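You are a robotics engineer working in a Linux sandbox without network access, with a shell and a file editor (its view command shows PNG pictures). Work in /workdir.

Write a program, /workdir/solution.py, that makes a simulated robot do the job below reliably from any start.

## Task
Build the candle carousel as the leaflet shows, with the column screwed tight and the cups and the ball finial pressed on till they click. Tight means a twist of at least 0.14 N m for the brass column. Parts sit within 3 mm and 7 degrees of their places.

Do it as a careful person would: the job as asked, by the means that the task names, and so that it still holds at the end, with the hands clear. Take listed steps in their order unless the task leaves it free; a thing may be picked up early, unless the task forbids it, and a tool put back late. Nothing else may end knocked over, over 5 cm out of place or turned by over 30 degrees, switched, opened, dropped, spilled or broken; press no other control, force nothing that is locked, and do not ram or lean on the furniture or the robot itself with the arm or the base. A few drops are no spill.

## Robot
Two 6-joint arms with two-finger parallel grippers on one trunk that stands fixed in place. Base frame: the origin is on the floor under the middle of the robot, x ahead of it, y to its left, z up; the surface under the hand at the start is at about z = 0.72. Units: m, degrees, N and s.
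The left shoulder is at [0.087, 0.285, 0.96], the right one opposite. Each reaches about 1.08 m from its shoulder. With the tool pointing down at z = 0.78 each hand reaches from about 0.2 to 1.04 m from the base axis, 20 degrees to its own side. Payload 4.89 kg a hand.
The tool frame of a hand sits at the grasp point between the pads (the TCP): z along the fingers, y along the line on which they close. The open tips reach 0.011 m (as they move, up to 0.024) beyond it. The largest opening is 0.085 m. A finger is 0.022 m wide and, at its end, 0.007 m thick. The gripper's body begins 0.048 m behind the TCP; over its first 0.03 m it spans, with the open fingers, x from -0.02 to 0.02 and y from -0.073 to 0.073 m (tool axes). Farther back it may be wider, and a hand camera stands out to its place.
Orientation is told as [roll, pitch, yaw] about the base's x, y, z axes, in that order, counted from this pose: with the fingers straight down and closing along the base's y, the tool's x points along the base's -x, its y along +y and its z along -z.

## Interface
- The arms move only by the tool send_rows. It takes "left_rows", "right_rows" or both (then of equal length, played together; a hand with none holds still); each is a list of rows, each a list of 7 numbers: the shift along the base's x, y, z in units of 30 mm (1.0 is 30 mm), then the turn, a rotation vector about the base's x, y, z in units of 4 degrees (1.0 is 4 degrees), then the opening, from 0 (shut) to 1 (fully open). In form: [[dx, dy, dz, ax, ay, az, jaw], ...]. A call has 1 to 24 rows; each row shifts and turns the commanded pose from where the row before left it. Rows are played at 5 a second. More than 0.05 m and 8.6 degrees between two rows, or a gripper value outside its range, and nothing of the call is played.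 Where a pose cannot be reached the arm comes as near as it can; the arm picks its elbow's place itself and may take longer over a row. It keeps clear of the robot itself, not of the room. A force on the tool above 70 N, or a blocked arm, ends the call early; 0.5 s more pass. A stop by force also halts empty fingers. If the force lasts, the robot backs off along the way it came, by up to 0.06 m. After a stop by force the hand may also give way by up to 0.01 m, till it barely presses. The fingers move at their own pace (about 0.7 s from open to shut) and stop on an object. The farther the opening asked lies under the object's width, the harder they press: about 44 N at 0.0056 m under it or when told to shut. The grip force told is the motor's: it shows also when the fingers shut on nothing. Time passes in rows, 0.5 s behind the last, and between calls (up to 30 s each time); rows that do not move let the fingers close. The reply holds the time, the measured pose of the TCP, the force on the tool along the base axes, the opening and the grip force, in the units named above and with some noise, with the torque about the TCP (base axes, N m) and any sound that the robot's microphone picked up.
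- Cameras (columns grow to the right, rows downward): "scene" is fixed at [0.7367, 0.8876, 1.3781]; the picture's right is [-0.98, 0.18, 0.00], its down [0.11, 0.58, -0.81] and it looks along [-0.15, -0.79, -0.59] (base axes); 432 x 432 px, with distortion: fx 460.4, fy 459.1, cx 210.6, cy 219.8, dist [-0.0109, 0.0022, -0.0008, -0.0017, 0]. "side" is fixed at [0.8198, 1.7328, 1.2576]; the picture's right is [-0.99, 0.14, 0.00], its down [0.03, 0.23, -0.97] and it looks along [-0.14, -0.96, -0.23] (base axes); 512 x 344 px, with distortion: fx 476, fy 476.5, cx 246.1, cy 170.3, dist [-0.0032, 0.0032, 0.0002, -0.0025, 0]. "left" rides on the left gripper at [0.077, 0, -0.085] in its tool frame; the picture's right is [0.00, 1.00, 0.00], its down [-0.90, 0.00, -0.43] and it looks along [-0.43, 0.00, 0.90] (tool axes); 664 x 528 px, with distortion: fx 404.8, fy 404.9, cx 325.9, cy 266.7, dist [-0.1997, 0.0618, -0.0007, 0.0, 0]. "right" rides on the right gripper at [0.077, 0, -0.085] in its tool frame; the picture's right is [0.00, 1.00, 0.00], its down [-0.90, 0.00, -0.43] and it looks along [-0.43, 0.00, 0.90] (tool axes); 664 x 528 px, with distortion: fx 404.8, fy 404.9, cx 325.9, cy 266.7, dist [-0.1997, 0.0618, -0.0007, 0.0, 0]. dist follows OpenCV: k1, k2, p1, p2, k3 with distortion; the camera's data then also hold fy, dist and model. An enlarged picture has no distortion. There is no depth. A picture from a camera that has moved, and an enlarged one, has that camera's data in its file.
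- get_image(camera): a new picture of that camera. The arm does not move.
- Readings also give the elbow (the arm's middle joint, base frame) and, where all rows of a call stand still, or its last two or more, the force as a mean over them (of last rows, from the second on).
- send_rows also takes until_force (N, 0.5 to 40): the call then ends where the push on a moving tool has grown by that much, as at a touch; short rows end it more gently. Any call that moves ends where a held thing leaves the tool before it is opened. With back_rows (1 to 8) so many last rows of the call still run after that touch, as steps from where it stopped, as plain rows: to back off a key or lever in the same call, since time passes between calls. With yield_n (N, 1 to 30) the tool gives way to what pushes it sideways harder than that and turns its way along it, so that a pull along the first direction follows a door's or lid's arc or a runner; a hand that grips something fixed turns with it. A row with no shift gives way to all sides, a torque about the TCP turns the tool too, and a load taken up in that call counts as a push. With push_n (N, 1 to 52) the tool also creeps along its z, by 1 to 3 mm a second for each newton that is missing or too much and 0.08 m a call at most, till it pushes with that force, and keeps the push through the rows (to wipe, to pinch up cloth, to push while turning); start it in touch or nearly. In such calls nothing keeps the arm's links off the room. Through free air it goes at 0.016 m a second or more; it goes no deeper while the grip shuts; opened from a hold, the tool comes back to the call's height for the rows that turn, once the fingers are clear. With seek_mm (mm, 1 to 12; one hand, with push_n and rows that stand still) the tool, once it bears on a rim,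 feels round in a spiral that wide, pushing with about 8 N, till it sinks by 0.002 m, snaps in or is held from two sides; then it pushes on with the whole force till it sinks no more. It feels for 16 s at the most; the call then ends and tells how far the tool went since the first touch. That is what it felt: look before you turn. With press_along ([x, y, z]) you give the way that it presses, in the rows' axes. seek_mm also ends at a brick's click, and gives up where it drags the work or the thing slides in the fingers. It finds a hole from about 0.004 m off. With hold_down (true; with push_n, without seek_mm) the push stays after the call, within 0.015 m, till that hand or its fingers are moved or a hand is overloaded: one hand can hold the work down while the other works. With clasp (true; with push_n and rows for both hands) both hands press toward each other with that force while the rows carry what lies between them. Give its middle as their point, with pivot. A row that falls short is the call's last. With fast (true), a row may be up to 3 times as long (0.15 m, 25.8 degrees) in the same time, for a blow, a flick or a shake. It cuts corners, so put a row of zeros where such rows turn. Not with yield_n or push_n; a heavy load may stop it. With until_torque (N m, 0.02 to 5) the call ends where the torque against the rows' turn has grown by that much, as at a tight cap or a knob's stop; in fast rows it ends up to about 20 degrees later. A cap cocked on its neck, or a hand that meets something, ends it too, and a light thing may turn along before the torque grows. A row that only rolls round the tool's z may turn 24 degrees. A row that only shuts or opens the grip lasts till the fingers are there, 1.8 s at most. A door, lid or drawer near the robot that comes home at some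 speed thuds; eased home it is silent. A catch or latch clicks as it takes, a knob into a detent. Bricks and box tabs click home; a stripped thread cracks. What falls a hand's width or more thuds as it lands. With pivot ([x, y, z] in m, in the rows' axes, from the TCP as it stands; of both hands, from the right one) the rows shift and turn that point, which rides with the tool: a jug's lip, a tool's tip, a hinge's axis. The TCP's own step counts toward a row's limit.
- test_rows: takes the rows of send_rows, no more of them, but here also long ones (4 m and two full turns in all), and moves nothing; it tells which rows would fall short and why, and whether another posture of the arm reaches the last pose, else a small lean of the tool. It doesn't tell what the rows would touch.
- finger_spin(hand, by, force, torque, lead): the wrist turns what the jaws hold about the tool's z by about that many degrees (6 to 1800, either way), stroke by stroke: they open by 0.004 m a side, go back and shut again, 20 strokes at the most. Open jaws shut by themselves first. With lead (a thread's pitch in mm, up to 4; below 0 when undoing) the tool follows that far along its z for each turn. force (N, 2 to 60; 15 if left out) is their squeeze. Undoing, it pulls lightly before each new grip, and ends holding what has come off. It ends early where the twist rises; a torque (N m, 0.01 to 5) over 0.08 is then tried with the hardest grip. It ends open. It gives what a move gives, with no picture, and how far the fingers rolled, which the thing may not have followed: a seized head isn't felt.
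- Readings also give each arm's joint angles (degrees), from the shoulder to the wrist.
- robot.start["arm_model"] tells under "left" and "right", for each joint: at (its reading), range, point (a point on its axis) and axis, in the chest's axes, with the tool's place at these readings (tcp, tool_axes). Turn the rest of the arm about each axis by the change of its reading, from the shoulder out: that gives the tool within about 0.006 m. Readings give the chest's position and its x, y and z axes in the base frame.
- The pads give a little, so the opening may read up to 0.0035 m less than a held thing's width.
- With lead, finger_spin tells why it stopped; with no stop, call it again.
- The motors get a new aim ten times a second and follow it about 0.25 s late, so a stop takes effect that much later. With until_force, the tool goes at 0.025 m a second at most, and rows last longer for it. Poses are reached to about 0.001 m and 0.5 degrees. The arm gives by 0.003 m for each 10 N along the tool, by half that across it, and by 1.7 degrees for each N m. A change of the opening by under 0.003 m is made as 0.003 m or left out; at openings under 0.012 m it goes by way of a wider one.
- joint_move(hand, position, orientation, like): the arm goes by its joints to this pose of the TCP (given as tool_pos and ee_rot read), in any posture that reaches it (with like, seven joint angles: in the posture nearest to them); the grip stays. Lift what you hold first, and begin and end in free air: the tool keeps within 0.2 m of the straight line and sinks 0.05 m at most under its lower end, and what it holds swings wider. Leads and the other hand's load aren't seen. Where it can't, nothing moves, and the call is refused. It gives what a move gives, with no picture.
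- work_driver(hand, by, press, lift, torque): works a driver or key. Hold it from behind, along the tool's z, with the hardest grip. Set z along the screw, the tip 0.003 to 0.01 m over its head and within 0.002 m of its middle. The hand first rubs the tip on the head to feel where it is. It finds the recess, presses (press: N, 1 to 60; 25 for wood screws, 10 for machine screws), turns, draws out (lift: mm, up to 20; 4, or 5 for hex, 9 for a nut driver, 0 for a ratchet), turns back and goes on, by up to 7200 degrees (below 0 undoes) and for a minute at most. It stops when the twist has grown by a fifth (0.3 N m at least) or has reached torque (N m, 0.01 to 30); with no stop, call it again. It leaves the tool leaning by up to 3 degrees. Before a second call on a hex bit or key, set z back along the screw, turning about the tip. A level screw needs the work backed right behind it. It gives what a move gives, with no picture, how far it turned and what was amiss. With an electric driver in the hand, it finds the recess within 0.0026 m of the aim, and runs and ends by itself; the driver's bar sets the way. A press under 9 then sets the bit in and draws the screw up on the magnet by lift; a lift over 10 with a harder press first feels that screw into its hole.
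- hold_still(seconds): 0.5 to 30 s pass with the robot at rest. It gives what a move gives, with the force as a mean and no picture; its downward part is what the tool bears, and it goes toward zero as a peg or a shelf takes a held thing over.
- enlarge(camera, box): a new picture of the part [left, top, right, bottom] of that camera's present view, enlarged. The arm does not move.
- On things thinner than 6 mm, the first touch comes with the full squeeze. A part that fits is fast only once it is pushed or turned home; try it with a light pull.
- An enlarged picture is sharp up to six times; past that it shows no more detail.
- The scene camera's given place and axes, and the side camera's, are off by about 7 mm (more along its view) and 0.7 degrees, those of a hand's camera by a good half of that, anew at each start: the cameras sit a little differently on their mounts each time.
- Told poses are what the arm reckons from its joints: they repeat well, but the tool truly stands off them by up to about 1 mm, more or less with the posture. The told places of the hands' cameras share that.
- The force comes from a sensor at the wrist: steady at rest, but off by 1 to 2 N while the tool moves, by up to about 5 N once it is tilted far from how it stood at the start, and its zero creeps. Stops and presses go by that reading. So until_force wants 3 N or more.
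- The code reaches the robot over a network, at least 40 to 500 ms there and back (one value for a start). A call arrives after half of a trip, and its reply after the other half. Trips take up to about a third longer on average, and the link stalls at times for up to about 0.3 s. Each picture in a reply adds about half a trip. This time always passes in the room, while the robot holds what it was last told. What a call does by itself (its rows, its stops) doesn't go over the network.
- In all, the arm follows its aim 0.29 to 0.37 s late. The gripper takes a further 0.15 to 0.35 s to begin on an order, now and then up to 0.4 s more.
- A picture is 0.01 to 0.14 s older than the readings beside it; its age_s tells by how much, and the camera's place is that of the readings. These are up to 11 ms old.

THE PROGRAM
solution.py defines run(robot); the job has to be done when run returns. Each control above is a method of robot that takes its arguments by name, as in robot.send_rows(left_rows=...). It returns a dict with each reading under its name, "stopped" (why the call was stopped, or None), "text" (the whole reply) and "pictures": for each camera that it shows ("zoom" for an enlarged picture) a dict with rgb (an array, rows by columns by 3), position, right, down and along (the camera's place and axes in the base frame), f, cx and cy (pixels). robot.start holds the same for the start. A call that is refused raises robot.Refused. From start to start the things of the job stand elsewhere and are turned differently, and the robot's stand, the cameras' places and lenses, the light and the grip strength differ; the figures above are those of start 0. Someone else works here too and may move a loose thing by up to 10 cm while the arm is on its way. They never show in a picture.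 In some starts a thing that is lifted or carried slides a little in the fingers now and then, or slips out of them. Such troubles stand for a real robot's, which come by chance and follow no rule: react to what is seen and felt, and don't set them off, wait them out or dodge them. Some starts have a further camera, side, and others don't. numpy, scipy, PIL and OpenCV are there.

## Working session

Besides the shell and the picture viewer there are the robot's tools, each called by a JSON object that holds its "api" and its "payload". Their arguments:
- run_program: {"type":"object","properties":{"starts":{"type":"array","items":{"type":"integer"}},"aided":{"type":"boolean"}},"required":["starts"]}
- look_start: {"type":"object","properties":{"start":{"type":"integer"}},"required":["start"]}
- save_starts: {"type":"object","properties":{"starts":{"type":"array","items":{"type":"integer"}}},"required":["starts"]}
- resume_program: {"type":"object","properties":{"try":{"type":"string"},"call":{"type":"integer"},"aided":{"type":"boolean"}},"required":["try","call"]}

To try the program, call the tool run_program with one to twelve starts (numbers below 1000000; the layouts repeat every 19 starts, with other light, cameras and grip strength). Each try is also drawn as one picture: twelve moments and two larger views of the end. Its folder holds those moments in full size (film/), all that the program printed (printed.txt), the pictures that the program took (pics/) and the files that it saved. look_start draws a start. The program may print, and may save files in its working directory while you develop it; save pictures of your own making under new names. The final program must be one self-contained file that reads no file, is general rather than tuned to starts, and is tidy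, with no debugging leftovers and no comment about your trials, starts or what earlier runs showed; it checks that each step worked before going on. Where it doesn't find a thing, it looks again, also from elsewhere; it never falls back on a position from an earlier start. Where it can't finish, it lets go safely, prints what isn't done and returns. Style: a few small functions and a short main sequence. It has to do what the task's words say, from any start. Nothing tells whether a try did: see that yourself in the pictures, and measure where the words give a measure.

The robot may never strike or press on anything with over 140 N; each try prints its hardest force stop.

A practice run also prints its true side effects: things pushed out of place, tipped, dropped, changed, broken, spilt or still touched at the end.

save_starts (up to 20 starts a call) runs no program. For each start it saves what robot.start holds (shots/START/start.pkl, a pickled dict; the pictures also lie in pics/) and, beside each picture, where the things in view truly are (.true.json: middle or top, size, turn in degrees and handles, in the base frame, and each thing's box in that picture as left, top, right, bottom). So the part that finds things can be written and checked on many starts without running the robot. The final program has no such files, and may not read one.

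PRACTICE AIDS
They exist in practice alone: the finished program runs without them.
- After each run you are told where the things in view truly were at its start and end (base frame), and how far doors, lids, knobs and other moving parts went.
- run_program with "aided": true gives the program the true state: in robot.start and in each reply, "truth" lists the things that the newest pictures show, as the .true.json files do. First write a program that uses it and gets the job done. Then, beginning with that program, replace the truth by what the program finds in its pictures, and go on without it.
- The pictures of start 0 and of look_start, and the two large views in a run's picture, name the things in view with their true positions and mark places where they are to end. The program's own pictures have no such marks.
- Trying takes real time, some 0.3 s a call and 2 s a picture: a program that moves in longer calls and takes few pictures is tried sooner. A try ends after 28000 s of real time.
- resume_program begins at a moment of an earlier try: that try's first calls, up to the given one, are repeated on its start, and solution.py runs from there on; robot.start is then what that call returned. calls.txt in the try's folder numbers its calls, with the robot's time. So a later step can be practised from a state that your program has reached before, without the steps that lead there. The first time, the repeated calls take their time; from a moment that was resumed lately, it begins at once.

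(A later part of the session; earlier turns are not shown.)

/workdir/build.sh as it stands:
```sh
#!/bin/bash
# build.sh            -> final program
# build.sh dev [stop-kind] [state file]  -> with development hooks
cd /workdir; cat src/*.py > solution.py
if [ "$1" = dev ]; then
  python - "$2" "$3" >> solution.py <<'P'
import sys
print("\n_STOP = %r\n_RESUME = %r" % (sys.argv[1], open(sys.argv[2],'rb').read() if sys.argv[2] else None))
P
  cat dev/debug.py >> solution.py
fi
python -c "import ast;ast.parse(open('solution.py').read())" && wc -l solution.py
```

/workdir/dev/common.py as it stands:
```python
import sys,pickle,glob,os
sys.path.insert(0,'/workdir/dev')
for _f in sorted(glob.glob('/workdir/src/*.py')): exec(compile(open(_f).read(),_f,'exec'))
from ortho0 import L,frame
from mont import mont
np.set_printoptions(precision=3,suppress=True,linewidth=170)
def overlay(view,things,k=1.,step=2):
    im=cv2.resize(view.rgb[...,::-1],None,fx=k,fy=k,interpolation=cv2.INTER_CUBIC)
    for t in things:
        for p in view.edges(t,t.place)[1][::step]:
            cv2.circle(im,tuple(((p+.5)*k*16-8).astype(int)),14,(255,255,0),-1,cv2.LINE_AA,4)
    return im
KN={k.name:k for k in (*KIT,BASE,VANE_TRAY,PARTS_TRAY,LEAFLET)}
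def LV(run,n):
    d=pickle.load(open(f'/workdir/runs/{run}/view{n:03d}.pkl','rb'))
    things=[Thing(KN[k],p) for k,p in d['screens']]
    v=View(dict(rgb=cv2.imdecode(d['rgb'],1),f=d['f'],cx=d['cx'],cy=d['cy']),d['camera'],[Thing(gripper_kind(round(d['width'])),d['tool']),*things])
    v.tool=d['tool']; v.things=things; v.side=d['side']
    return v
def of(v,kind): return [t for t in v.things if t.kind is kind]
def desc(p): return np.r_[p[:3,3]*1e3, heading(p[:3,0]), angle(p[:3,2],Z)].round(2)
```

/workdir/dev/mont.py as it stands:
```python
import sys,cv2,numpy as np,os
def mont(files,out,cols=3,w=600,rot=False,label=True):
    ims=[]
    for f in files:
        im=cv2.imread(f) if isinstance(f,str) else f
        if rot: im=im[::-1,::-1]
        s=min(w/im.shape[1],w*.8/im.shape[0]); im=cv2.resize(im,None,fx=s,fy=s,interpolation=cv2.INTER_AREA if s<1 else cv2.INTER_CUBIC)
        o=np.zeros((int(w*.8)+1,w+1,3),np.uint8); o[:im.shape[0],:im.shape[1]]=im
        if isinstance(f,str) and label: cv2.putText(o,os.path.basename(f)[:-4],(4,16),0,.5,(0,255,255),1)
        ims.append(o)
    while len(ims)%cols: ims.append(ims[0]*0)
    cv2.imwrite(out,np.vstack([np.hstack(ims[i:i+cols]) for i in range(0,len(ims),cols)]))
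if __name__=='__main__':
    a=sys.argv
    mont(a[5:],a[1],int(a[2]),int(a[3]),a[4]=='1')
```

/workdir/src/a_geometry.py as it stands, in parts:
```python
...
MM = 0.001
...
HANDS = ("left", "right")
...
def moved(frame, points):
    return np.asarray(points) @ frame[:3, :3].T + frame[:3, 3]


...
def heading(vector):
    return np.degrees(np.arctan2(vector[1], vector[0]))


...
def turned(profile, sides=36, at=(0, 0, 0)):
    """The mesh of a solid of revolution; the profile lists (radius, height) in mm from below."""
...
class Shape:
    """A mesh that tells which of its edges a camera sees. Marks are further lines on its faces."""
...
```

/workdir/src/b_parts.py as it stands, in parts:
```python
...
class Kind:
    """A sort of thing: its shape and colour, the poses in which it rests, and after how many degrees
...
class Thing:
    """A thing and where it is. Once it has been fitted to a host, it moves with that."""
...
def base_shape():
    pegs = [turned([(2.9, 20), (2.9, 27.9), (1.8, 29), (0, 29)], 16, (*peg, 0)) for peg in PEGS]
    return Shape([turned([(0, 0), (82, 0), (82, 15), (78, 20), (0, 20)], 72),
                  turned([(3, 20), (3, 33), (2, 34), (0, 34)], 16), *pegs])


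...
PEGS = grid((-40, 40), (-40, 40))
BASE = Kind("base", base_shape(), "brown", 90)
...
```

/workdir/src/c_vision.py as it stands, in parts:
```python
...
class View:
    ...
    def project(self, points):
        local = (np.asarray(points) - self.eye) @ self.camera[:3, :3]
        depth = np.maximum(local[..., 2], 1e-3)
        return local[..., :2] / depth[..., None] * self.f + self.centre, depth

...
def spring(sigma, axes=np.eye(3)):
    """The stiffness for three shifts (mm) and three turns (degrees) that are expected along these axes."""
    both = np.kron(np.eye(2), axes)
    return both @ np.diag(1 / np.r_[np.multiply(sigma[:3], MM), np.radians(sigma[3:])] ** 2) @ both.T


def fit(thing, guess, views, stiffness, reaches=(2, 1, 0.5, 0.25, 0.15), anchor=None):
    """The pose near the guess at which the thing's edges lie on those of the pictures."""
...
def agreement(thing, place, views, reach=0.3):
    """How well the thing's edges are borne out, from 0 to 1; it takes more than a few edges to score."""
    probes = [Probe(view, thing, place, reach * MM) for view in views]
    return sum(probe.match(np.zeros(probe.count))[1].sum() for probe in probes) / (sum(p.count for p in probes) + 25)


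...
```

View /workdir/v/a.jpg

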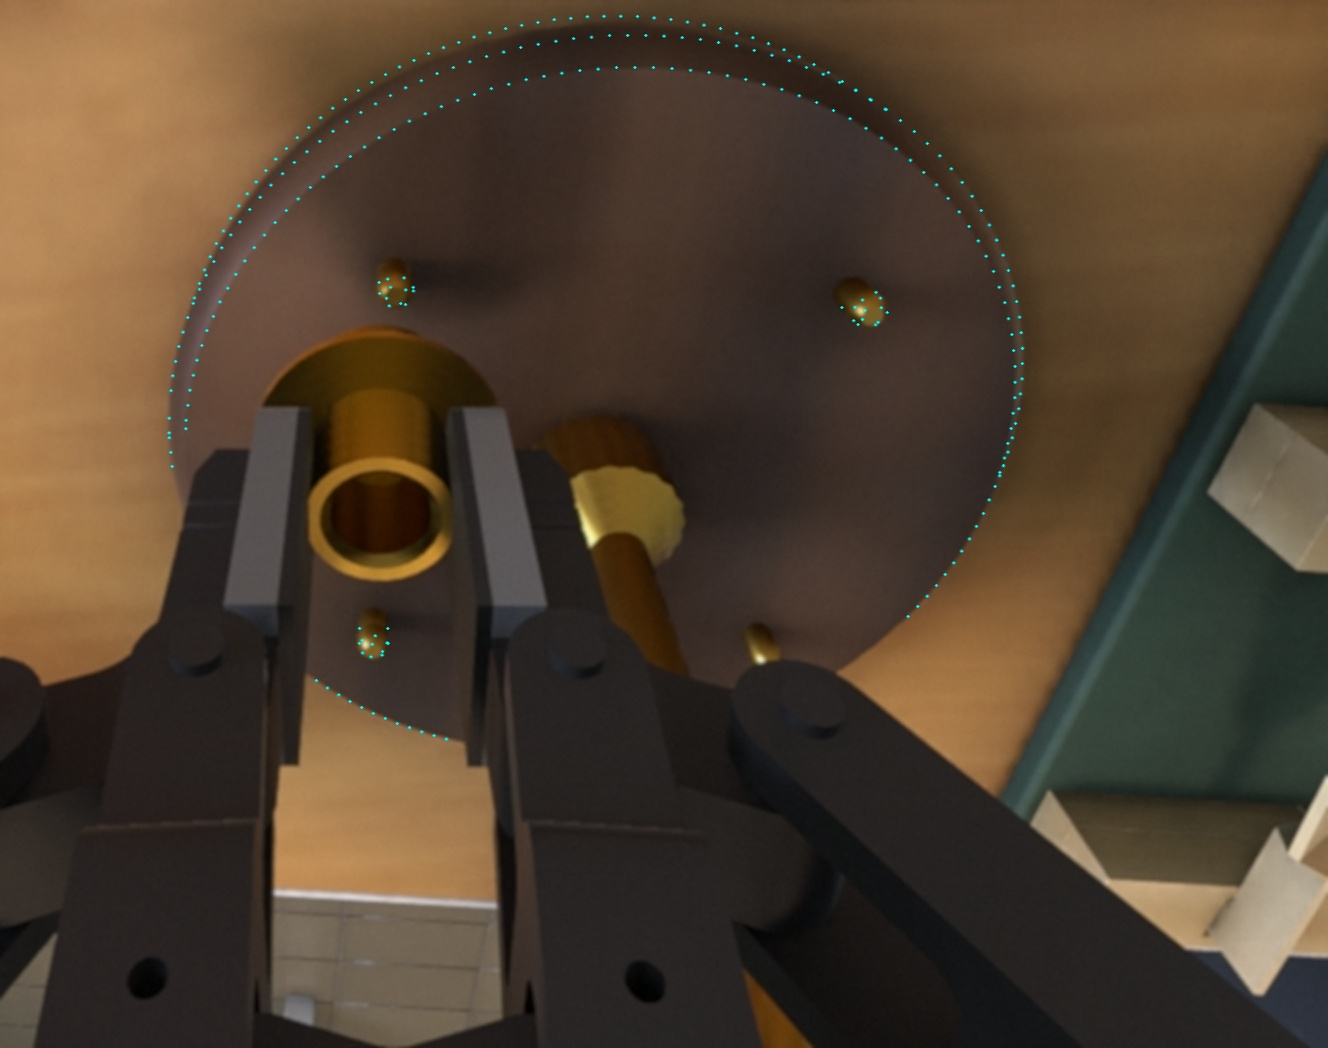

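```bash
cd /workdir && cat > dev/t.py <<'E'
from common import *
v=LV('012_start1',19); b=of(v,BASE)[0]
b.place=fit(b,b.place,[v],spring((4,4,.3,.1,.1,5)),(4,3,2,1,.5,.25,.15))
# unroll the wall: for r=82, z from -8..30
out=[]
c=b.place
for r in (82,):
    a0=heading(moved(inv(c),v.eye))
    A=np.radians(np.linspace(a0-80,a0+80,900)); Zs=np.linspace(26,-6,320)
    P=np.stack(np.broadcast_arrays(r*np.cos(A)[None],r*np.sin(A)[None],Zs[:,None]),-1)*MM
    px=v.project(moved(c,P))[0].astype(np.float32)
    im=cv2.remap(v.rgb,px,None,cv2.INTER_CUBIC)[...,::-1].copy()
    im=np.clip(im*2.,0,255).astype('u1')
    for z in (0,5,10,15,20): cv2.line(im,(0,int((26-z)*10)),(40,int((26-z)*10)),(255,255,0)); cv2.line(im,(430,int((26-z)*10)),(470,int((26-z)*10)),(255,255,0))
    out.append(im)
s=cv2.imread('/workdir/start0/pics/000_side.png'); print(s.shape)
cv2.imwrite('/workdir/v/a.jpg',np.vstack(out))
print(moved(inv(c),v.eye)*1e3)
E
cd dev && OMP_NUM_THREADS=1 python t.py; cat shapefit.py | head -50
```

```text
(344, 512, 3)
[  47.744 -117.558  183.42 ]
from rect import *
from cal0 import shape_jac
from scipy.linalg import block_diag
R='006_start0'
def vane(P):
    t,sh,sl,tl,td,pitch,zc,bt,x0,s0,x1,s1,x2,s2,x3,s3,x4,s4=P
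    c,s=np.cos(np.radians(pitch)),np.sin(np.radians(pitch))
    def ring(x,w): return [(x,a*w*c-b*bt/2*s,zc+a*w*s+b*bt/2*c) for a in(-1,1) for b in(-1,1)]
    box=lambda x,z:grid(x,(-t/2,t/2),z)
    return [convex(box((0,tl),(-td,0))),convex(box((0,sl),(0,sh))),convex(list(box((sl,),(0,sh)))+ring(x0,s0)),convex(sum([ring(x0,s0),ring(x1,s1),ring(x2,s2),ring(x3,s3),ring(x4,s4)],[]))]
def shapefit(make,P,groups,sig=1.,reaches=(3,2,1.5,1,.7,.5,.4,.3,.2,.2,.15),K0=[5,5,5,8,8,8]):
    P=np.array(P,float); P0=P.copy(); places=[g[0] for g in groups]; views=[(i,v) for i,g in enumerate(groups) for v in g[1]]
    shift=np.zeros((len(views),3)); cams=[v.camera.copy() for _,v in views]
    for reach in reaches:
        sh=Shape(make(P)); pr=[];J=[]
        for k,(i,v) in enumerate(views):
            v.camera=pose(shift[k])@cams[k]
            q=Probe(v,sh,places[i],reach*MM); pr.append(q)
            j=np.zeros((q.count,6*len(groups)+3*len(views)+len(P))); j[:,6*i:6*i+6]=q.by_step(places[i][:3,3])
            j[:,6*len(groups)+3*k:][:,:3]=-q.slope
            if reach<1.2: j[:,-len(P):]=shape_jac(make,P,q,places[i],sh)
            J.append(j)
        K=block_diag(*[spring(K0)]*len(groups),np.eye(3*len(views))/(.7*MM)**2,np.diag(np.ones(len(P))/np.square(sig)))
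        st,info=settle(pr,J,K,np.r_[np.zeros(6*len(groups)),shift.ravel(),P-P0])
        places=[stepped(p,st[6*i:6*i+6]) for i,p in enumerate(places)]; shift+=st[6*len(groups):-len(P)].reshape(-1,3); P+=st[-len(P):]
    print('P',P.round(2)); print('shift',(shift*1e3).round(1).tolist())
    for p in places: print(p[:3,3].round(4),Rotation.from_matrix(p[:3,:3]).as_euler('xyz',degrees=True).round(1))
    return sh,places,views
if __name__=='__main__':
    F=turn(Z,-45); o=np.array([.481,-.019,.750])-F[:3,0]*.0470
    g1=(pose(o)@F@turn(Y,3),[V(f'v{i}','right',R) for i in range(4)])
    P=[2,13,36,12,12,30,6.5,2,42,12,80,23,88,21,93,14,95,5]
    lv=[V(f'l{i}','right',R) for i in range(3)]; sh=Shape(vane(P)); best=[]
    for roll in (-34,34):
        for pit in (0,5):
            p=pose([.387,-.206,.728])@turn(Z,98)@turn(Y,pit)@turn(X,roll)@pose(-sh.middle)
            p=fit(sh,p,lv,spring([5,5,5,8,8,8]),(5,3,2,1,.5)); best.append((agreement(sh,p,lv,.5),len(best),p))
    print([b[0] for b in best])
    sh,pl,vs=shapefit(vane,P,[g1,(max(best)[2],lv)])
    mont([overlay(v,[(sh,pl[i])],1,1.2*MM) for i,v in [vs[k] for k in (0,1,3,4,5,6)]],'/workdir/v/a.jpg',3,600)
    fin=lambda P:[turned([(0,0),(P[0],0),(P[0],P[2]-np.sqrt(P[1]**2-P[0]**2))]+[(P[1]*np.cos(a),P[2]+P[1]*np.sin(a)) for a in np.linspace(-.72,np.pi/2-.2,12)]+[(0,P[1]+P[2])])]
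    ax=unit(np.array([22,10.5,3.9])); rv=np.cross(Z,ax); p=pose(np.array([.577-.0173,.185-.0152,.727]))@turn(unit(rv),angle(Z,ax))
    shapefit(fin,[7,10.8,24],[(p,[V(f'f{i}','right',R) for i in range(3)])])
    cup=lambda P:[turned([(0,0),(P[0],0),(P[0],P[1]),(17,P[1]),(17,P[2]),(P[3],P[2]),(P[3],P[4]),(P[5],P[4]),(P[6],P[7]),(P[6],15),(0,15)])]
    shapefit(cup,[11,12.5,14,9.2,30,8,6.5,28.5],[(pose([.802,.198,.727]),[V('cup','left')])],K0=[5,5,1,.1,.1,1])
    col=lambda P:[turned([(0,0),(P[0],0),(P[0],P[1]),(5,P[2]),(5,P[3]),(P[4],P[5]),(P[4],P[6]),(P[7],P[6]),(P[7],P[8]),(P[9],P[10]),(0,P[10])])]
    shapefit(col,[13,16,24,126,9,131.5,134.5,2.5,165,.9,168],[(pose([.81,.33,.727]),[V(n,'left') for n in('column','column_top','column_bot')])],K0=[5,5,1,.1,.1,1])
```

View /workdir/v/a.jpg

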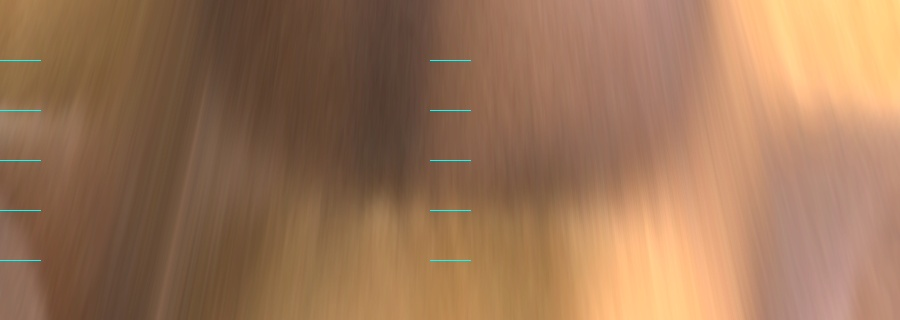

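```bash
cd /workdir && cat > dev/t.py <<'E'
from common import *
from scipy.optimize import minimize
def mk(P):
    rb,z1,r1,r2,z2,rt,zt=P
    pegs = [turned([(0,zt),(2.9, zt), (2.9, 27.9), (1.8, 29), (0, 29)], 16, (*peg, 0)) for peg in PEGS]
    return Kind('base',Shape([turned([(0, 0), (rb, 0),(r1,z1), (r2, z2), (rt, zt), (0, zt)], 72),turned([(3, 20), (3, 33), (2, 34), (0, 34)], 16), *pegs]),'brown',90)
st=pickle.load(open('/workdir/runs/007_start1/state0025.pkl','rb'))
err={h:d[1] for h,d in zip(HANDS,st['hands'])}
vs=[LV('007_start1',n) for n in range(6,12)]
for v in vs: v.camera=v.camera@err[v.side]
vs+=[LV('012_start1',19),LV('012_start1',15)]
pl=[]
for v in vs:
    b=of(v,BASE)[0]; v.screens.remove(b)
    p0=[p for k,p,_ in st['things'] if k=='base'][0]
    p=fit(b,p0,[v],spring((4,4,.3,.1,.1,5)),(3,2,1,.5,.25,.15)); pl.append(p); print(desc(p),agreement(b,p,[v]), moved(inv(p),v.eye)*1e3)
    if v is vs[-2]: pass
# radial/vertical silhouette measurement: for each view, offset of strongest edge from each model ring
for v,p in zip(vs,pl):
    e=moved(inv(p),v.eye); a0=heading(e)
    A=np.radians(np.linspace(a0-25,a0+25,100)); Zs=np.linspace(30,-10,161)
    P=np.stack(np.broadcast_arrays(82*np.cos(A)[None],82*np.sin(A)[None],Zs[:,None]),-1)*MM
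    px=v.project(moved(p,P))[0].astype(np.float32)
    im=cv2.remap(v.lab,px,None,cv2.INTER_CUBIC); g=norm(np.diff(cv2.blur(im,(15,3)),axis=0),axis=2).mean(1)
    pk=[(round(Zs[k]-.125,1),round(float(g[k]),2)) for k in range(1,len(g)-1) if g[k]>g[k-1] and g[k]>=g[k+1] and g[k]>.1]
    print('slope',round((norm(e[:2])-.082)/(e[2]-.01),2),pk)
mont([overlay(v,[Thing(BASE,p)]) for v,p in zip(vs[:6],pl)],'/workdir/v/a.jpg',3,600)
E
cd dev && OMP_NUM_THREADS=1 python t.py
```

```text
[710.89  52.87 719.99  48.21   0.09] 0.430143084548945 [-23.08  134.338 255.12 ]
[711.07  52.67 719.56  48.47   0.02] 0.4462616668304088 [  1.301   4.862 290.096]
[711.25  52.48 719.8   48.21   0.11] 0.48786774352021073 [-99.363 -81.828 255.579]
[710.18  52.54 720.73  49.48   0.05] 0.33075449679932034 [107.904  92.728 256.052]
[710.19  52.65 720.62  49.15   0.  ] 0.37239658948497223 [ -2.069   3.361 295.892]
[710.16  52.56 720.87  49.34   0.03] 0.43535202128771744 [-133.139   44.678  256.476]
[710.67  50.71 720.61  46.75   0.05] 0.324789846363098 [  47.751 -117.554  183.419]
[709.83  52.89 720.84  49.26   0.02] 0.4258813933696759 [-57.396  54.583 286.168]
slope 0.22 [(np.float64(29.1), 0.12), (np.float64(25.4), 0.12), (np.float64(23.9), 0.1), (np.float64(18.9), 0.11), (np.float64(17.4), 0.11), (np.float64(14.6), 0.17), (np.float64(12.9), 0.14), (np.float64(9.4), 0.27), (np.float64(5.6), 1.45), (np.float64(-0.1), 0.32), (np.float64(-4.9), 0.18), (np.float64(-9.6), 0.16)]
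slope -0.27 [(np.float64(29.6), 0.11), (np.float64(26.6), 0.12), (np.float64(22.4), 0.11), (np.float64(19.1), 0.12), (np.float64(16.9), 0.61), (np.float64(14.4), 2.47), (np.float64(10.6), 0.42), (np.float64(7.6), 0.6), (np.float64(5.1), 1.89), (np.float64(2.6), 0.43)]
slope 0.19 [(np.float64(29.6), 0.12), (np.float64(15.6), 0.11), (np.float64(13.4), 0.18), (np.float64(10.9), 0.15), (np.float64(8.4), 0.51), (np.float64(5.6), 0.98), (np.float64(3.1), 0.3), (np.float64(-0.4), 0.19), (np.float64(-2.1), 0.16), (np.float64(-3.6), 0.13), (np.float64(-4.9), 0.14), (np.float64(-9.1), 0.13)]
slope 0.24 [(np.float64(29.6), 0.11), (np.float64(27.1), 0.11), (np.float64(26.6), 0.11), (np.float64(13.4), 0.16), (np.float64(5.4), 0.88), (np.float64(-1.6), 0.15), (np.float64(-2.9), 0.14), (np.float64(-8.1), 0.1), (np.float64(-8.9), 0.1), (np.float64(-9.6), 0.1)]
slope -0.27 [(np.float64(28.1), 0.18), (np.float64(25.4), 0.17), (np.float64(23.9), 0.15), (np.float64(22.4), 0.15), (np.float64(15.4), 0.66), (np.float64(12.6), 0.48), (np.float64(9.6), 0.34), (np.float64(5.1), 0.51)]
slope 0.24 [(np.float64(8.9), 0.18), (np.float64(5.1), 0.21), (np.float64(-2.6), 0.21), (np.float64(-3.9), 0.2), (np.float64(-8.6), 0.25)]
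slope 0.26 [(np.float64(13.9), 0.11), (np.float64(12.9), 0.12), (np.float64(10.1), 0.16), (np.float64(5.4), 0.62), (np.float64(-1.4), 0.15), (np.float64(-4.4), 0.11), (np.float64(-6.1), 0.1), (np.float64(-8.6), 0.11)]
slope -0.01 []
```

View /workdir/v/a.jpg

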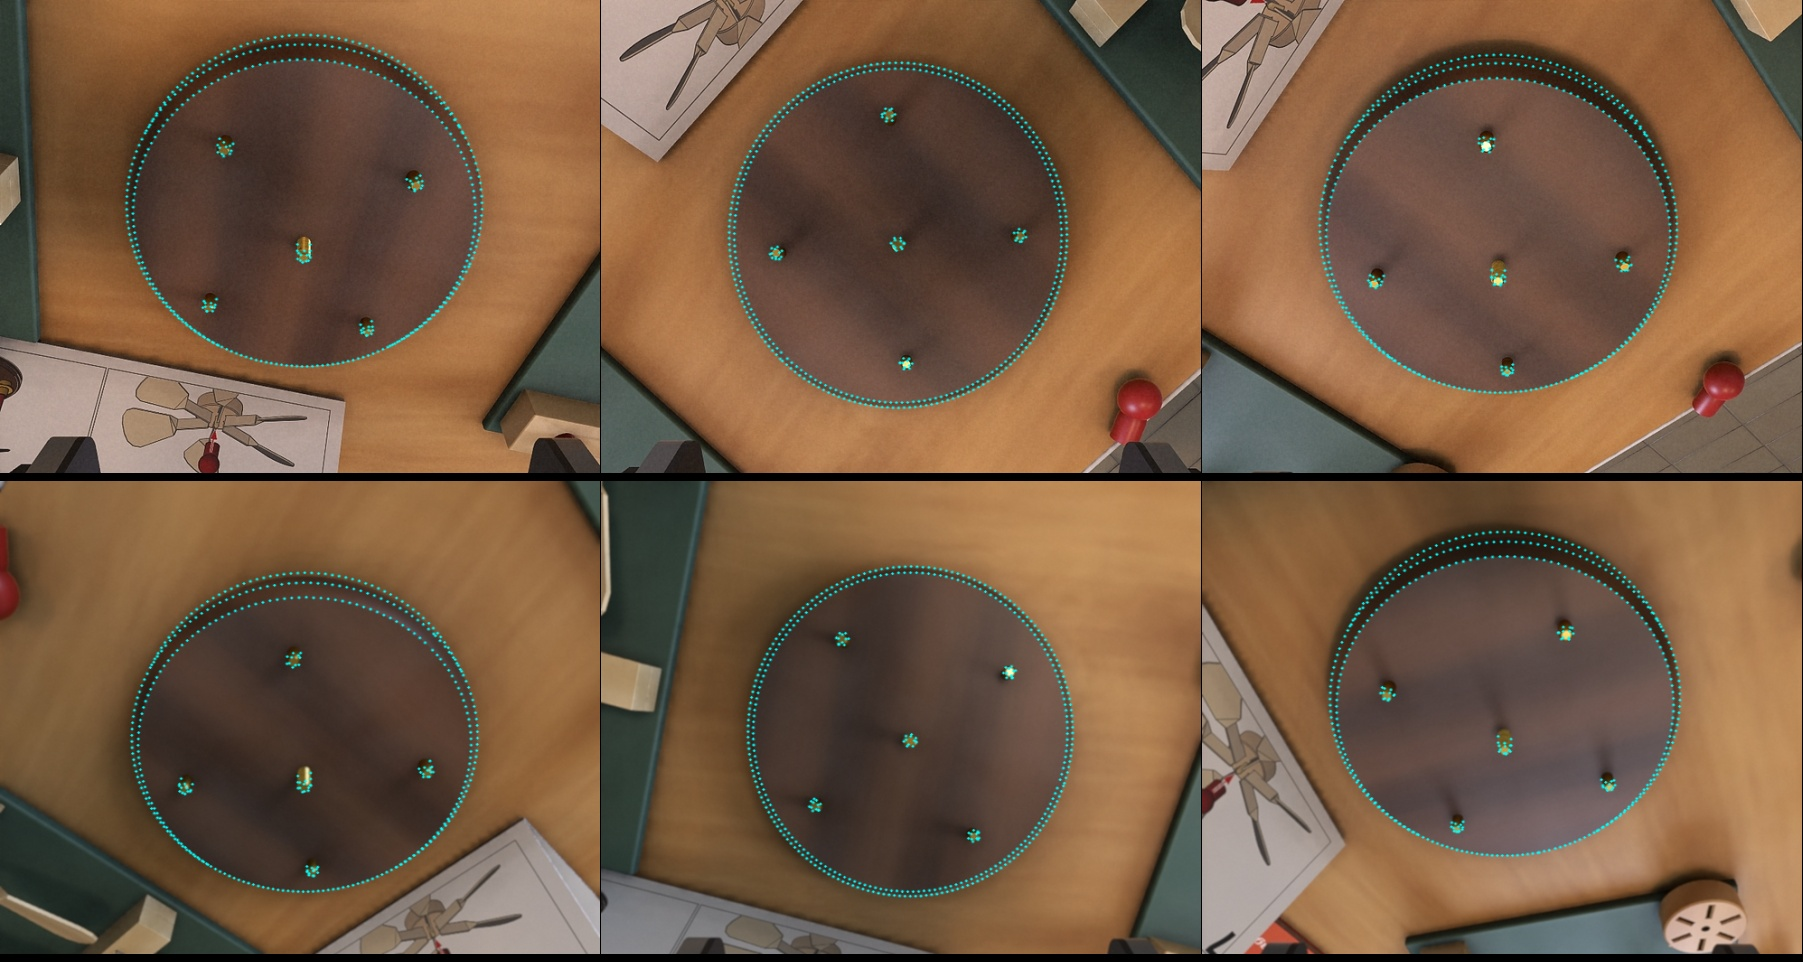

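```bash
cd /workdir && python - <<'E'
p='src/b_parts.py'; s=open(p).read()
s=s.replace('''[(2.9, 20), (2.9, 27.9), (1.8, 29), (0, 29)], 16''','''[(0, 20), (2.9, 20), (2.9, 27.9), (1.8, 29), (0, 29)], 16''')
s=s.replace('''turned([(0, 0), (82, 0), (82, 15), (78, 20), (0, 20)], 72)''','''turned([(0, 0), (78, 0), (81.6, 4.4), (82, 5.4), (82, 14.4), (81.6, 15.4), (78, 20), (0, 20)], 72)''')
s=s.replace('''turned([(3, 20), (3, 33), (2, 34), (0, 34)], 16)''','''turned([(0, 20), (3, 20), (3, 33), (2, 34), (0, 34)], 16)''')
open(p,'w').write(s)
E
cd dev; OMP_NUM_THREADS=1 python t.py | head -8; cd ..;  ./build.sh dev "" runs/012_start1/state0082.pkl
```

```text
[710.91  52.87 720.06  48.18   0.1 ] 0.5490228825990477 [-23.146 134.396 255.021]
[711.1   52.7  719.78  48.52   0.02] 0.4651173212083619 [  1.279   4.845 289.881]
[711.25  52.48 719.9   48.25   0.12] 0.5638673889720182 [-99.446 -81.799 255.457]
[710.16  52.5  720.76  49.36   0.06] 0.43872211188918825 [107.816  92.962 255.998]
[710.22  52.72 720.78  49.06   0.01] 0.3762919778137345 [ -2.121   3.347 295.737]
[710.15  52.54 720.97  49.33   0.01] 0.5005301845326141 [-133.21    44.66   256.323]
[710.72  50.72 720.68  46.83   0.06] 0.43977075011275524 [  47.552 -117.631  183.32 ]
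[709.86  52.91 721.13  49.21   0.01] 0.4325478835291426 [-57.413  54.501 285.903]
1314 solution.py
```

{"api": "resume_program", "payload": {"try": "012_start1", "call": 82}}

```text
start 1: the program ran to its end; ended at 571 s after 234 calls; force stops 0; side effects: spin vane3 is still touched; picture: runs/013_start1/film.png
truly, at the start (base frame, m): carousel base middle [0.71, 0.053, 0.737], turned 139.0 degrees; chime candle middle [1.017, 0.24, 0.771], turned -135.0 degrees; chime candle middle [0.977, 0.201, 0.771], turned -135.0 degrees; chime candle middle [0.938, 0.161, 0.771], turned -135.0 degrees; chime candle middle [0.898, 0.122, 0.771], turned -135.0 degrees; fan hub middle [0.764, 0.226, 0.737], turned 33.0 degrees; fan vane middle [0.552, -0.019, 0.752], turned -45.0 degrees; fan vane middle [0.508, -0.063, 0.752], turned -45.0 degrees; fan vane middle [0.465, -0.107, 0.752], turned -45.0 degrees; fan vane middle [0.631, -0.098, 0.752], turned -45.0 degrees; fan vane middle [0.588, -0.142, 0.752], turned -45.0 degrees; fan vane middle [0.469, -0.21, 0.727], turned 119.0 degrees; brass column middle [0.907, 0.342, 0.812], turned -135.0 degrees; candle cup middle [1.001, 0.296, 0.743], turned -173.0 degrees; candle cup middle [0.928, 0.25, 0.743], turned -135.0 degrees; candle cup middle [0.871, 0.267, 0.743], turned -40.0 degrees
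truly, at the end (base frame, m): carousel base middle [0.711, 0.049, 0.737], turned 138.0 degrees; chime candle middle [0.767, 0.052, 0.794], turned 108.0 degrees; chime candle middle [0.708, 0.106, 0.794], turned 155.0 degrees; chime candle middle [0.654, 0.046, 0.794], turned -115.0 degrees; chime candle middle [0.713, -0.007, 0.794], turned -130.0 degrees; fan hub middle [0.71, 0.049, 0.884], turned 26.0 degrees; fan vane middle [0.659, 0.024, 0.895], turned -154.0 degrees; fan vane middle [0.714, 0.106, 0.895], turned 87.0 degrees; fan vane middle [0.758, 0.016, 0.895], turned -34.0 degrees; fan vane middle [0.7, -0.002, 0.932], turned -100.0 degrees; fan vane middle [0.762, 0.073, 0.895], turned 25.0 degrees; fan vane middle [0.469, -0.21, 0.727], turned 119.0 degrees; brass column middle [0.711, 0.049, 0.824], turned -178.0 degrees; candle cup middle [0.767, 0.052, 0.755], turned 98.0 degrees; candle cup middle [0.713, -0.007, 0.755], turned 170.0 degrees; candle cup middle [0.654, 0.046, 0.755], turned -127.0 degrees
rows {'until_force': 6} z=0.7839 F=[-0.4, 0.4, 0.7] T=[-0.05, -0.07, -0.01] w=0.0158  :: 
   v61 vane ok a=0.50 d=[ 0.04 -0.05  0.04] r=[-0.56 -0.27  0.04] at=[519.59  15.12 788.61]
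   v62 vane ok a=0.40 d=[ 0.11 -0.16  0.03] r=[-0.24 -0.31 -0.2 ] at=[700.28  49.27 929.31]
   v63 hub ok a=0.55 d=[ 0.11 -4.31  1.34] r=[-0.01  0.01  5.57] at=[710.3   48.27 877.11]
    #288 t=524.1 send_rows {'until_force': 6} z=0.9263 F=[-0.8, 0.3, 0.8] T=[-0.04, -0.1, -0.01] w=0.0017  :: stopped in row 6 (left hand): the force on the tool changed by as much as was asked; the commanded pose now lies on the row's line, as far along as the tool got
   left after feel -0.2
   left [ 0.61 -0.34 -0.18]
== vane call 290 t=527.0 cpu=47
vane cost 41 left
   v64 vane ok a=0.62 d=[0.29 0.55 0.24] r=[-0.4  -0.8   0.37] at=[ 554.76 -108.06  752.91]
    #294 t=538.9 send_rows {'until_force': 6} z=0.7813 F=[-1.2, 0.0, 1.2] T=[0.0, -0.18, -0.01] w=0.0158  :: 
   v65 vane ok a=0.53 d=[-0.39  0.11 -0.13] r=[ 0.05 -0.05 -0.13] at=[ 554.81 -108.48  788.78]
   v66 vane ok a=0.49 d=[-0.21  0.12  0.02] r=[-0.22 -0.13 -0.3 ] at=[719.78  56.01 929.34]
   v67 hub ok a=0.51 d=[ 0.98 -3.72  1.29] r=[ 0.   -0.01  5.52] at=[711.17  48.86 877.06]
    #302 t=549.9 send_rows {'until_force': 6} z=0.9242 F=[-0.8, 0.7, 4.5] T=[-0.06, -0.07, 0.0] w=0.0017  :: 
   left after feel -0.6
   left [ 0.32  0.28 -0.62]
== vane call 306 t=554.6 cpu=51
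vane cost 42 left
   v68 vane ok a=0.60 d=[0.27 0.87 0.32] r=[-0.23 -0.82  0.43] at=[598.94 -64.55 752.4 ]
    #310 t=563.9 send_rows {'until_force': 6} z=0.782 F=[-1.1, 0.4, 0.7] T=[-0.04, -0.17, -0.01] w=0.0158  :: 
   v69 vane ok a=0.54 d=[-0.33  0.2  -0.12] r=[-0.01 -0.07 -0.22] at=[598.99 -64.87 787.45]
   v70 vane ok a=0.55 d=[0.34 0.06 0.12] r=[-0.11  0.23 -0.05] at=[708.98  43.12 930.18]
   v71 hub NO a=0.12 d=[0. 0. 0.] r=[0. 0. 0.] at=[710.19  52.59 875.77]
Traceback (most recent call last):
  File "solution.py", line 1312, in run
    try: _run(robot)
         ~~~~^^^^^^^
  File "solution.py", line 1241, in run
    fit_part(bench, kind)
    ~~~~~~~~^^^^^^^^^^^^^
  File "solution.py", line 1306, in fit_part
    return _fit_part(bench, kind)
  File "solution.py", line 1223, in fit_part
    goal = find_host(bench, hand, host, seat, depth) @ seat
           ~~~~~~~~~^^^^^^^^^^^^^^^^^^^^^^^^^^^^^^^^
  File "solution.py", line 1169, in find_host
    raise Trouble(f"the {host.kind.name} is no longer where it was")
<run_path>.Trouble: the hub is no longer where it was
```

```bash
cd /workdir && sed -e 's/the force on the tool changed by as much.*//' runs/013_start1/printed.txt | cut -c1-220 | head -150
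```

```text
== cup call 82 t=155.9 cpu=0
cup cost 11 left
   v16 cup ok a=0.67 d=[-1.15  0.8  -0.89] r=[-0.55 -0.6   0.04] at=[870.75 267.52 729.5 ]
    #86 t=168.8 send_rows {'until_force': 6} z=0.7695 F=[-0.5, 0.4, 1.2] T=[-0.06, -0.06, 0.0] w=0.032  :: 
   v17 cup ok a=0.58 d=[-0.27 -0.16  0.2 ] r=[-0.4   0.36 -0.01] at=[870.77 267.59 764.41]
   v18 cup ok a=0.67 d=[-0.05 -0.13  0.39] r=[-0.17 -0.27 -0.  ] at=[653.2   48.27 774.02]
   v19 base ok a=0.53 d=[ 1.77 -1.27  0.09] r=[-0.03  0.02 -2.41] at=[711.96  51.32 720.86]
    #94 t=180.8 send_rows {'until_force': 6} z=0.7827 F=[0.0, 0.0, 0.3] T=[-0.02, 0.02, 0.02] w=0.0185  :: stopped in row 4 (left hand): 
   left after feel 1.2
    #95 t=182.6 send_rows {'push_n': 10, 'press_along': [0, 0, -1]} z=0.7826 F=[0.2, 0.2, 8.6] T=[0.02, 0.04, 0.02] w=0.0185  :: 
    #96 t=184.3 send_rows {'push_n': 20, 'press_along': [0, 0, -1]} z=0.7825 F=[-4.4, 2.5, 19.1] T=[0.1, 0.21, 0.02] w=0.0185  :: 
    #97 t=186.1 send_rows {'push_n': 30, 'press_along': [0, 0, -1]} z=0.7788 F=[-4.8, 2.8, 27.7] T=[0.25, 0.16, 0.01] w=0.0185 {'heard': 'snap'} :: heard: snap
    #98 t=187.8 send_rows {'push_n': 40, 'press_along': [0, 0, -1]} z=0.7786 F=[-10.6, 5.2, 41.5] T=[0.23, 0.41, 0.04] w=0.0185  :: 
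    #99 t=189.5 send_rows {'push_n': 48, 'press_along': [0, 0, -1]} z=0.7785 F=[-9.7, 5.4, 47.5] T=[0.2, 0.34, 0.05] w=0.0185  :: 
   left [ 0.15  0.29 -2.95]
== cup call 105 t=196.1 cpu=6
cup cost 13 left
   v20 cup ok a=0.67 d=[-0.69  0.81 -0.51] r=[-0.57 -0.19  0.09] at=[928.26 249.8  729.67]
    #109 t=209.5 send_rows {'until_force': 6} z=0.7703 F=[-1.1, -0.1, 1.4] T=[0.01, -0.15, 0.01] w=0.0323  :: 
   v21 cup ok a=0.61 d=[-0.65 -0.11  0.67] r=[-0.1   0.27  0.01] at=[928.28 250.18 764.  ]
   v22 cup ok a=0.69 d=[-0.22 -0.02 -0.46] r=[ 0.02 -0.06  0.02] at=[714.69  -3.47 773.97]
   v23 base ok a=0.49 d=[ 1.41 -1.35  0.17] r=[-0.    0.02 -2.54] at=[711.6   51.25 720.94]
    #117 t=220.9 send_rows {'until_force': 6} z=0.7836 F=[-1.1, -0.2, 1.5] T=[0.02, -0.12, 0.01] w=0.0182  :: stopped in row 5 (left hand): 
   left after feel 1.7
    #118 t=222.7 send_rows {'push_n': 10, 'press_along': [0, 0, -1]} z=0.7835 F=[-2.3, 0.9, 10.6] T=[0.03, 0.01, 0.02] w=0.0182  :: 
    #119 t=224.4 send_rows {'push_n': 20, 'press_along': [0, 0, -1]} z=0.7833 F=[-2.9, 2.4, 18.1] T=[-0.01, 0.02, 0.02] w=0.0182  :: 
    #120 t=226.1 send_rows {'push_n': 30, 'press_along': [0, 0, -1]} z=0.7796 F=[-5.6, 4.0, 26.7] T=[0.06, 0.1, 0.02] w=0.0182  :: 
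    #121 t=227.8 send_rows {'push_n': 40, 'press_along': [0, 0, -1]} z=0.7786 F=[-10.2, 6.7, 39.8] T=[0.1, 0.23, 0.01] w=0.0182 {'heard': 'snap'} :: heard: snap
    #122 t=229.6 send_rows {'push_n': 48, 'press_along': [0, 0, -1]} z=0.7785 F=[-11.1, 6.7, 46.7] T=[0.19, 0.3, 0.01] w=0.0182  :: 
   left [ 0.54  0.15 -3.37]
== cup call 127 t=235.2 cpu=12
cup cost 13 left
   v24 cup ok a=0.59 d=[-1.45  0.76 -1.16] r=[-0.68 -1.04 -0.07] at=[802.8  333.78 721.39]
    #131 t=247.0 send_rows {'until_force': 6} z=0.7617 F=[-1.0, 0.0, 1.2] T=[-0.01, -0.13, 0.01] w=0.0323  :: 
   v25 cup ok a=0.63 d=[-0.76  0.    0.55] r=[0.02 0.07 0.01] at=[802.58 334.4  756.52]
   v26 cup ok a=0.61 d=[ 0.06 -0.3  -0.11] r=[-0.04 -0.02  0.02] at=[705.63 108.62 773.14]
   v27 base ok a=0.51 d=[ 0.89 -1.99  0.78] r=[-0.03 -0.02 -2.18] at=[711.09  50.6  721.55]
    #139 t=259.0 send_rows {'until_force': 6} z=0.783 F=[-1.0, 1.7, 1.5] T=[-0.19, -0.08, 0.0] w=0.0188  :: stopped in row 5 (left hand): 
   left after feel 0.7
    #140 t=260.8 send_rows {'push_n': 10, 'press_along': [0, 0, -1]} z=0.7828 F=[-2.9, 2.4, 8.9] T=[-0.2, -0.02, 0.01] w=0.0188  :: 
    #141 t=262.5 send_rows {'push_n': 20, 'press_along': [0, 0, -1]} z=0.7827 F=[-5.8, 3.4, 19.2] T=[-0.14, 0.07, 0.0] w=0.0188  :: 
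    #142 t=264.2 send_rows {'push_n': 30, 'press_along': [0, 0, -1]} z=0.7787 F=[-7.3, 3.8, 28.0] T=[0.01, 0.12, 0.03] w=0.0188 {'heard': 'snap'} :: heard: snap
    #143 t=265.9 send_rows {'push_n': 40, 'press_along': [0, 0, -1]} z=0.7786 F=[-11.9, 4.7, 38.8] T=[0.04, 0.2, 0.05] w=0.0188  :: 
    #144 t=267.7 send_rows {'push_n': 48, 'press_along': [0, 0, -1]} z=0.7784 F=[-13.3, 5.4, 46.6] T=[0.09, 0.36, 0.05] w=0.0188  :: 
   left [ 0.84 -0.11 -3.89]
== cup call 149 t=273.3 cpu=16
cup cost 26 left
   v28 cup ok a=0.67 d=[-1.24  1.01 -1.49] r=[-0.01 -0.84  0.  ] at=[999.55 296.42 729.2 ]
    #153 t=281.6 send_rows {'until_force': 6} z=0.7714 F=[-1.9, -0.3, -0.3] T=[0.01, -0.25, 0.07] w=0.0323  :: 
   v29 cup ok a=0.61 d=[0.12 0.39 0.  ] r=[0.49 0.1  0.33] at=[999.33 296.85 763.93]
   v30 cup ok a=0.61 d=[-0.83 -0.16 -0.09] r=[ 0.09 -0.13  0.03] at=[766.64  57.5  773.72]
   v31 base ok a=0.42 d=[ 1.98 -1.19  0.46] r=[-0.01 -0.01 -0.11] at=[712.17  51.4  721.24]
    #161 t=292.9 send_rows {'until_force': 6} z=0.7852 F=[0.0, -0.2, 2.0] T=[-0.04, -0.02, 0.04] w=0.0185  :: stopped in row 5 (left hand): 
   left after feel 1.4
    #162 t=294.7 send_rows {'push_n': 10, 'press_along': [0, 0, -1]} z=0.7849 F=[0.0, -0.2, 9.2] T=[0.02, -0.01, 0.04] w=0.0185  :: 
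    #163 t=296.4 send_rows {'push_n': 20, 'press_along': [0, 0, -1]} z=0.7842 F=[-3.5, -1.2, 19.8] T=[-0.17, 0.08, 0.05] w=0.0185  :: 
    #164 t=298.1 send_rows {'push_n': 30, 'press_along': [0, 0, -1]} z=0.7806 F=[-6.0, -1.0, 28.9] T=[0.02, 0.11, 0.03] w=0.0185 {'heard': 'snap'} :: heard: snap
    #165 t=299.8 send_rows {'push_n': 40, 'press_along': [0, 0, -1]} z=0.7805 F=[-9.3, -0.4, 38.8] T=[-0.04, 0.26, 0.02] w=0.0185  :: 
    #166 t=301.6 send_rows {'push_n': 48, 'press_along': [0, 0, -1]} z=0.7805 F=[-11.8, 0.3, 47.1] T=[-0.07, 0.38, -0.01] w=0.0185  :: 
   left [ 1.03 -0.62 -3.34]
== candle call 171 t=307.6 cpu=18
candle cost 11 left
   v32 candle ok a=0.63 d=[0.09 1.42 0.08] r=[-0.34  0.18 -0.01] at=[898.99 122.28 732.66]
    #175 t=316.0 send_rows {'until_force': 6} z=0.7952 F=[-0.1, 0.2, -0.2] T=[-0.03, -0.01, -0.03] w=0.0264  :: 
   v33 candle ok a=0.65 d=[-0.26  0.58 -0.11] r=[ 0.13 -0.13 -0.04] at=[899.37 122.75 768.52]
   v34 candle ok a=0.57 d=[ 0.27 -0.04 -0.06] r=[-0.1  -0.06  0.03] at=[714.39  -4.19 793.93]
   v35 cup ok a=0.68 d=[-0.74 -1.78  0.81] r=[-0.01  0.01  0.04] at=[713.72  -5.59 741.58]
    #183 t=326.6 send_rows {'until_force': 6} z=0.8175 F=[-0.3, 1.1, 6.3] T=[0.13, 0.06, 0.0] w=0.0119  :: 
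   left after feel -1.2
   left [ 0.54  0.49 -1.24]
== candle call 187 t=331.3 cpu=21
candle cost 12 left
   v36 candle ok a=0.61 d=[ 0.12  0.91 -0.07] r=[-0.18  0.03 -0.06] at=[938.31 161.42 732.81]
    #191 t=339.9 send_rows {'until_force': 6} z=0.795 F=[-0.8, 0.3, 0.2] T=[-0.04, -0.1, -0.02] w=0.0264  :: 
   v37 candle ok a=0.64 d=[-0.33 -0.31  0.05] r=[-0.65 -0.22  0.22] at=[937.85 161.9  768.03]
   v38 candle ok a=0.56 d=[-0.21 -0.37 -0.06] r=[ 0.15 -0.06 -0.05] at=[654.99  47.27 794.72]
   v39 cup ok a=0.67 d=[1.54 0.53 0.92] r=[-0.01  0.01 -0.02] at=[655.33  48.85 741.69]
    #199 t=351.7 send_rows {'until_force': 6} z=0.8178 F=[-0.1, 1.2, 1.4] T=[0.03, -0.08, -0.02] w=0.0119  :: stopped in row 6 (left hand): 
   left after feel -1.0
   left [ 0.75  0.2  -0.97]
== candle call 201 t=354.8 cpu=23
candle cost 21 left
   v40 candle ok a=0.62 d=[ 0.39  0.14 -0.01] r=[ 0.01  0.16 -0.04] at=[977.97 200.42 732.61]
    #205 t=363.9 send_rows {'until_force': 6} z=0.7939 F=[-0.3, -1.0, -0.5] T=[0.13, -0.05, 0.03] w=0.0264  :: 
   v41 candle ok a=0.61 d=[-0.54  0.61 -0.17] r=[ 0.54 -0.58 -0.18] at=[978.79 200.13 768.36]
   v42 candle ok a=0.58 d=[ 0.11  0.11 -0.24] r=[-0.06  0.17  0.02] at=[706.06 109.49 794.3 ]
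   v43 cup ok a=0.66 d=[ 3.91 -2.35  0.95] r=[ 0.02 -0.    0.04] at=[709.83 106.65 741.72]
    #213 t=374.0 send_rows {'until_force': 6} z=0.8169 F=[0.8, -1.1, 4.5] T=[0.02, -0.12, 0.02] w=0.0119  :: 
   left after feel -0.7
   left [-0.41 -0.73 -0.73]
== candle call 217 t=378.7 cpu=25
candle cost 25 left
   v44 candle ok a=0.63 d=[ 1.02 -0.25  0.08] r=[-0.19  0.29 -0.02] at=[1018.18  239.59  733.12]
    #221 t=386.0 send_rows {'until_force': 6} z=0.7958 F=[-1.5, -0.7, -0.7] T=[0.07, -0.21, 0.05] w=0.0264  :: 
   v45 candle ok a=0.65 d=[-0.13  0.59  0.17] r=[ 0.2  -0.3  -0.14] at=[1017.95  239.9   768.71]
   v46 candle ok a=0.65 d=[ 0.65  0.17 -0.13] r=[-0.12  0.17  0.06] at=[767.28  57.24 794.22]
   v47 cup ok a=0.66 d=[ 1.94 -4.27  1.06] r=[ 0.02 -0.02  0.15] at=[768.55  52.6  741.84]
    #229 t=396.6 send_rows {'until_force': 6} z=0.8326 F=[-1.0, 0.6, 1.2] T=[-0.16, -0.06, 0.08] w=0.0119  :: stopped in row 4 (left hand): 
   left after feel 13.0
   left [-0.06  0.29 12.98]
== hub call 231 t=399.5 cpu=26
hub cost 13 left
   v48 hub ok a=0.55 d=[-1.44 -0.15  0.29] r=[-0.13 -1.38  0.2 ] at=[763.4  225.98 729.66]
    #235 t=406.4 send_rows {'until_force': 6} z=0.756 F=[-0.9, 0.3, 0.1] T=[-0.06, -0.12, 0.0] w=0.0644  :: 
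   v49 hub ok a=0.57 d=[-0.12  0.21 -1.15] r=[-0.03  0.09 -1.42] at=[763.39 225.72 765.32]
   v50 hub ok a=0.57 d=[-0.09  0.2   0.51] r=[-0.21  0.07 -0.07] at=[709.39  52.05 931.71]
   v51 column ok a=0.46 d=[ 0.67 -2.4   0.07] r=[-0.   -0.   -0.25] at=[710.87  50.19 740.84]
    #243 t=418.1 send_rows {'until_force': 6} z=0.903 F=[-0.4, 0.5, 1.8] T=[-0.07, -0.05, 0.0] w=0.0502  :: stopped in row 11 (left hand): 
   left after feel 1.4
   left [0.25 0.2  1.37]
== vane call 245 t=421.2 cpu=27
vane cost 34 left
   v52 vane ok a=0.61 d=[-2.35 -0.34 -0.12] r=[ 0.86 -0.57  0.36] at=[431.53 -72.99 754.16]
    #249 t=436.8 send_rows {'until_force': 6} z=0.7821 F=[0.2, 0.7, 1.0] T=[-0.1, 0.0, 0.0] w=0.0165  :: 
   v53 vane ok a=0.37 d=[ 0.15 -0.29  0.02] r=[ 0.22 -0.31 -0.35] at=[431.38 -73.22 789.23]
   v54 vane ok a=0.34 d=[-0.01  0.01 -0.02] r=[ 0.11  0.05 -0.04] at=[717.69  45.49 930.74]
   v55 hub ok a=0.61 d=[ 1.94 -2.37  1.37] r=[ 0.   -0.02 -0.12] at=[712.13  50.21 877.14]
    #257 t=447.9 send_rows {'until_force': 6} z=0.925 F=[-0.7, 1.2, 1.2] T=[-0.1, -0.05, 0.0] w=0.0017  :: stopped in row 5 (left hand): 
   left after feel 0.6
   left [-0.04  0.16  0.56]
== vane call 259 t=450.5 cpu=35
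vane cost 36 left
   v56 vane ok a=0.39 d=[-0.97  1.28 -0.19] r=[ 0.16 -0.02  0.49] at=[477.2 -28.5 752.9]
    #263 t=463.7 send_rows {'until_force': 6} z=0.7813 F=[-0.3, 1.4, 1.2] T=[-0.2, -0.07, 0.0] w=0.0158  :: 
   v57 vane ok a=0.38 d=[ 0.41 -0.44  0.07] r=[ 0.21 -0.58 -0.48] at=[476.4  -28.73 787.85]
   v58 vane ok a=0.40 d=[0.06 0.18 0.04] r=[-0.48  0.16 -0.16] at=[711.95  62.3  930.41]
   v59 hub ok a=0.58 d=[ 1.77 -1.31  1.46] r=[ 0.02  0.   -0.28] at=[711.96  51.28 877.23]
    #271 t=475.9 send_rows {'until_force': 6} z=0.9358 F=[-0.6, -0.3, 0.2] T=[0.07, -0.1, 0.03] w=0.0017  :: stopped in row 5 (left hand): 
   left after feel 10.9
    #272 t=493.8 send_rows {'push_n': 10, 'seek_mm': 3, 'press_along': [0, 0, -1]} z=0.9231 F=[2.8, 3.1, 6.8] T=[0.11, -0.23, 0.13] w=0.002 {'the left tool went since the first touch': [-0.0046, -0.0005, -0.0007]} :: the
   left after seek [-4.78 -0.88 -1.78]
   left [-4.78 -0.88 -1.78]
== vane call 276 t=498.6 cpu=42
vane cost 41 left
   v60 vane ok a=0.62 d=[-0.9   0.04 -0.09] r=[ 1.35 -0.31 -0.2 ] at=[519.88  15.15 753.87]
    #280 t=511.7 send_rows {'until_force': 6} z=0.7839 F=[-0.4, 0.4, 0.7] T=[-0.05, -0.07, -0.01] w=0.0158  :: 
   v61 vane ok a=0.50 d=[ 0.04 -0.05  0.04] r=[-0.56 -0.27  0.04] at=[519.59  15.12 788.61]
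   v62 vane ok a=0.40 d=[ 0.11 -0.16  0.03] r=[-0.24 -0.31 -0.2 ] at=[700.28  49.27 929.31]
   v63 hub ok a=0.55 d=[ 0.11 -4.31  1.34] r=[-0.01  0.01  5.57] at=[710.3   48.27 877.11]
    #288 t=524.1 send_rows {'until_force': 6} z=0.9263 F=[-0.8, 0.3, 0.8] T=[-0.04, -0.1, -0.01] w=0.0017  :: stopped in row 6 (left hand): 
   left after feel -0.2
   left [ 0.61 -0.34 -0.18]
== vane call 290 t=527.0 cpu=47
vane cost 41 left
   v64 vane ok a=0.62 d=[0.29 0.55 0.24] r=[-0.4  -0.8   0.37] at=[ 554.76 -108.06  752.91]
    #294 t=538.9 send_rows {'until_force': 6} z=0.7813 F=[-1.2, 0.0, 1.2] T=[0.0, -0.18, -0.01] w=0.0158  :: 
   v65 vane ok a=0.53 d=[-0.39  0.11 -0.13] r=[ 0.05 -0.05 -0.13] at=[ 554.81 -108.48  788.78]
   v66 vane ok a=0.49 d=[-0.21  0.12  0.02] r=[-0.22 -0.13 -0.3 ] at=[719.78  56.01 929.34]
   v67 hub ok a=0.51 d=[ 0.98 -3.72  1.29] r=[ 0.   -0.01  5.52] at=[711.17  48.86 877.06]
    #302 t=549.9 send_rows {'until_force': 6} z=0.9242 F=[-0.8, 0.7, 4.5] T=[-0.06, -0.07, 0.0] w=0.0017  :: 
```

View /workdir/runs/013_start1/film.png

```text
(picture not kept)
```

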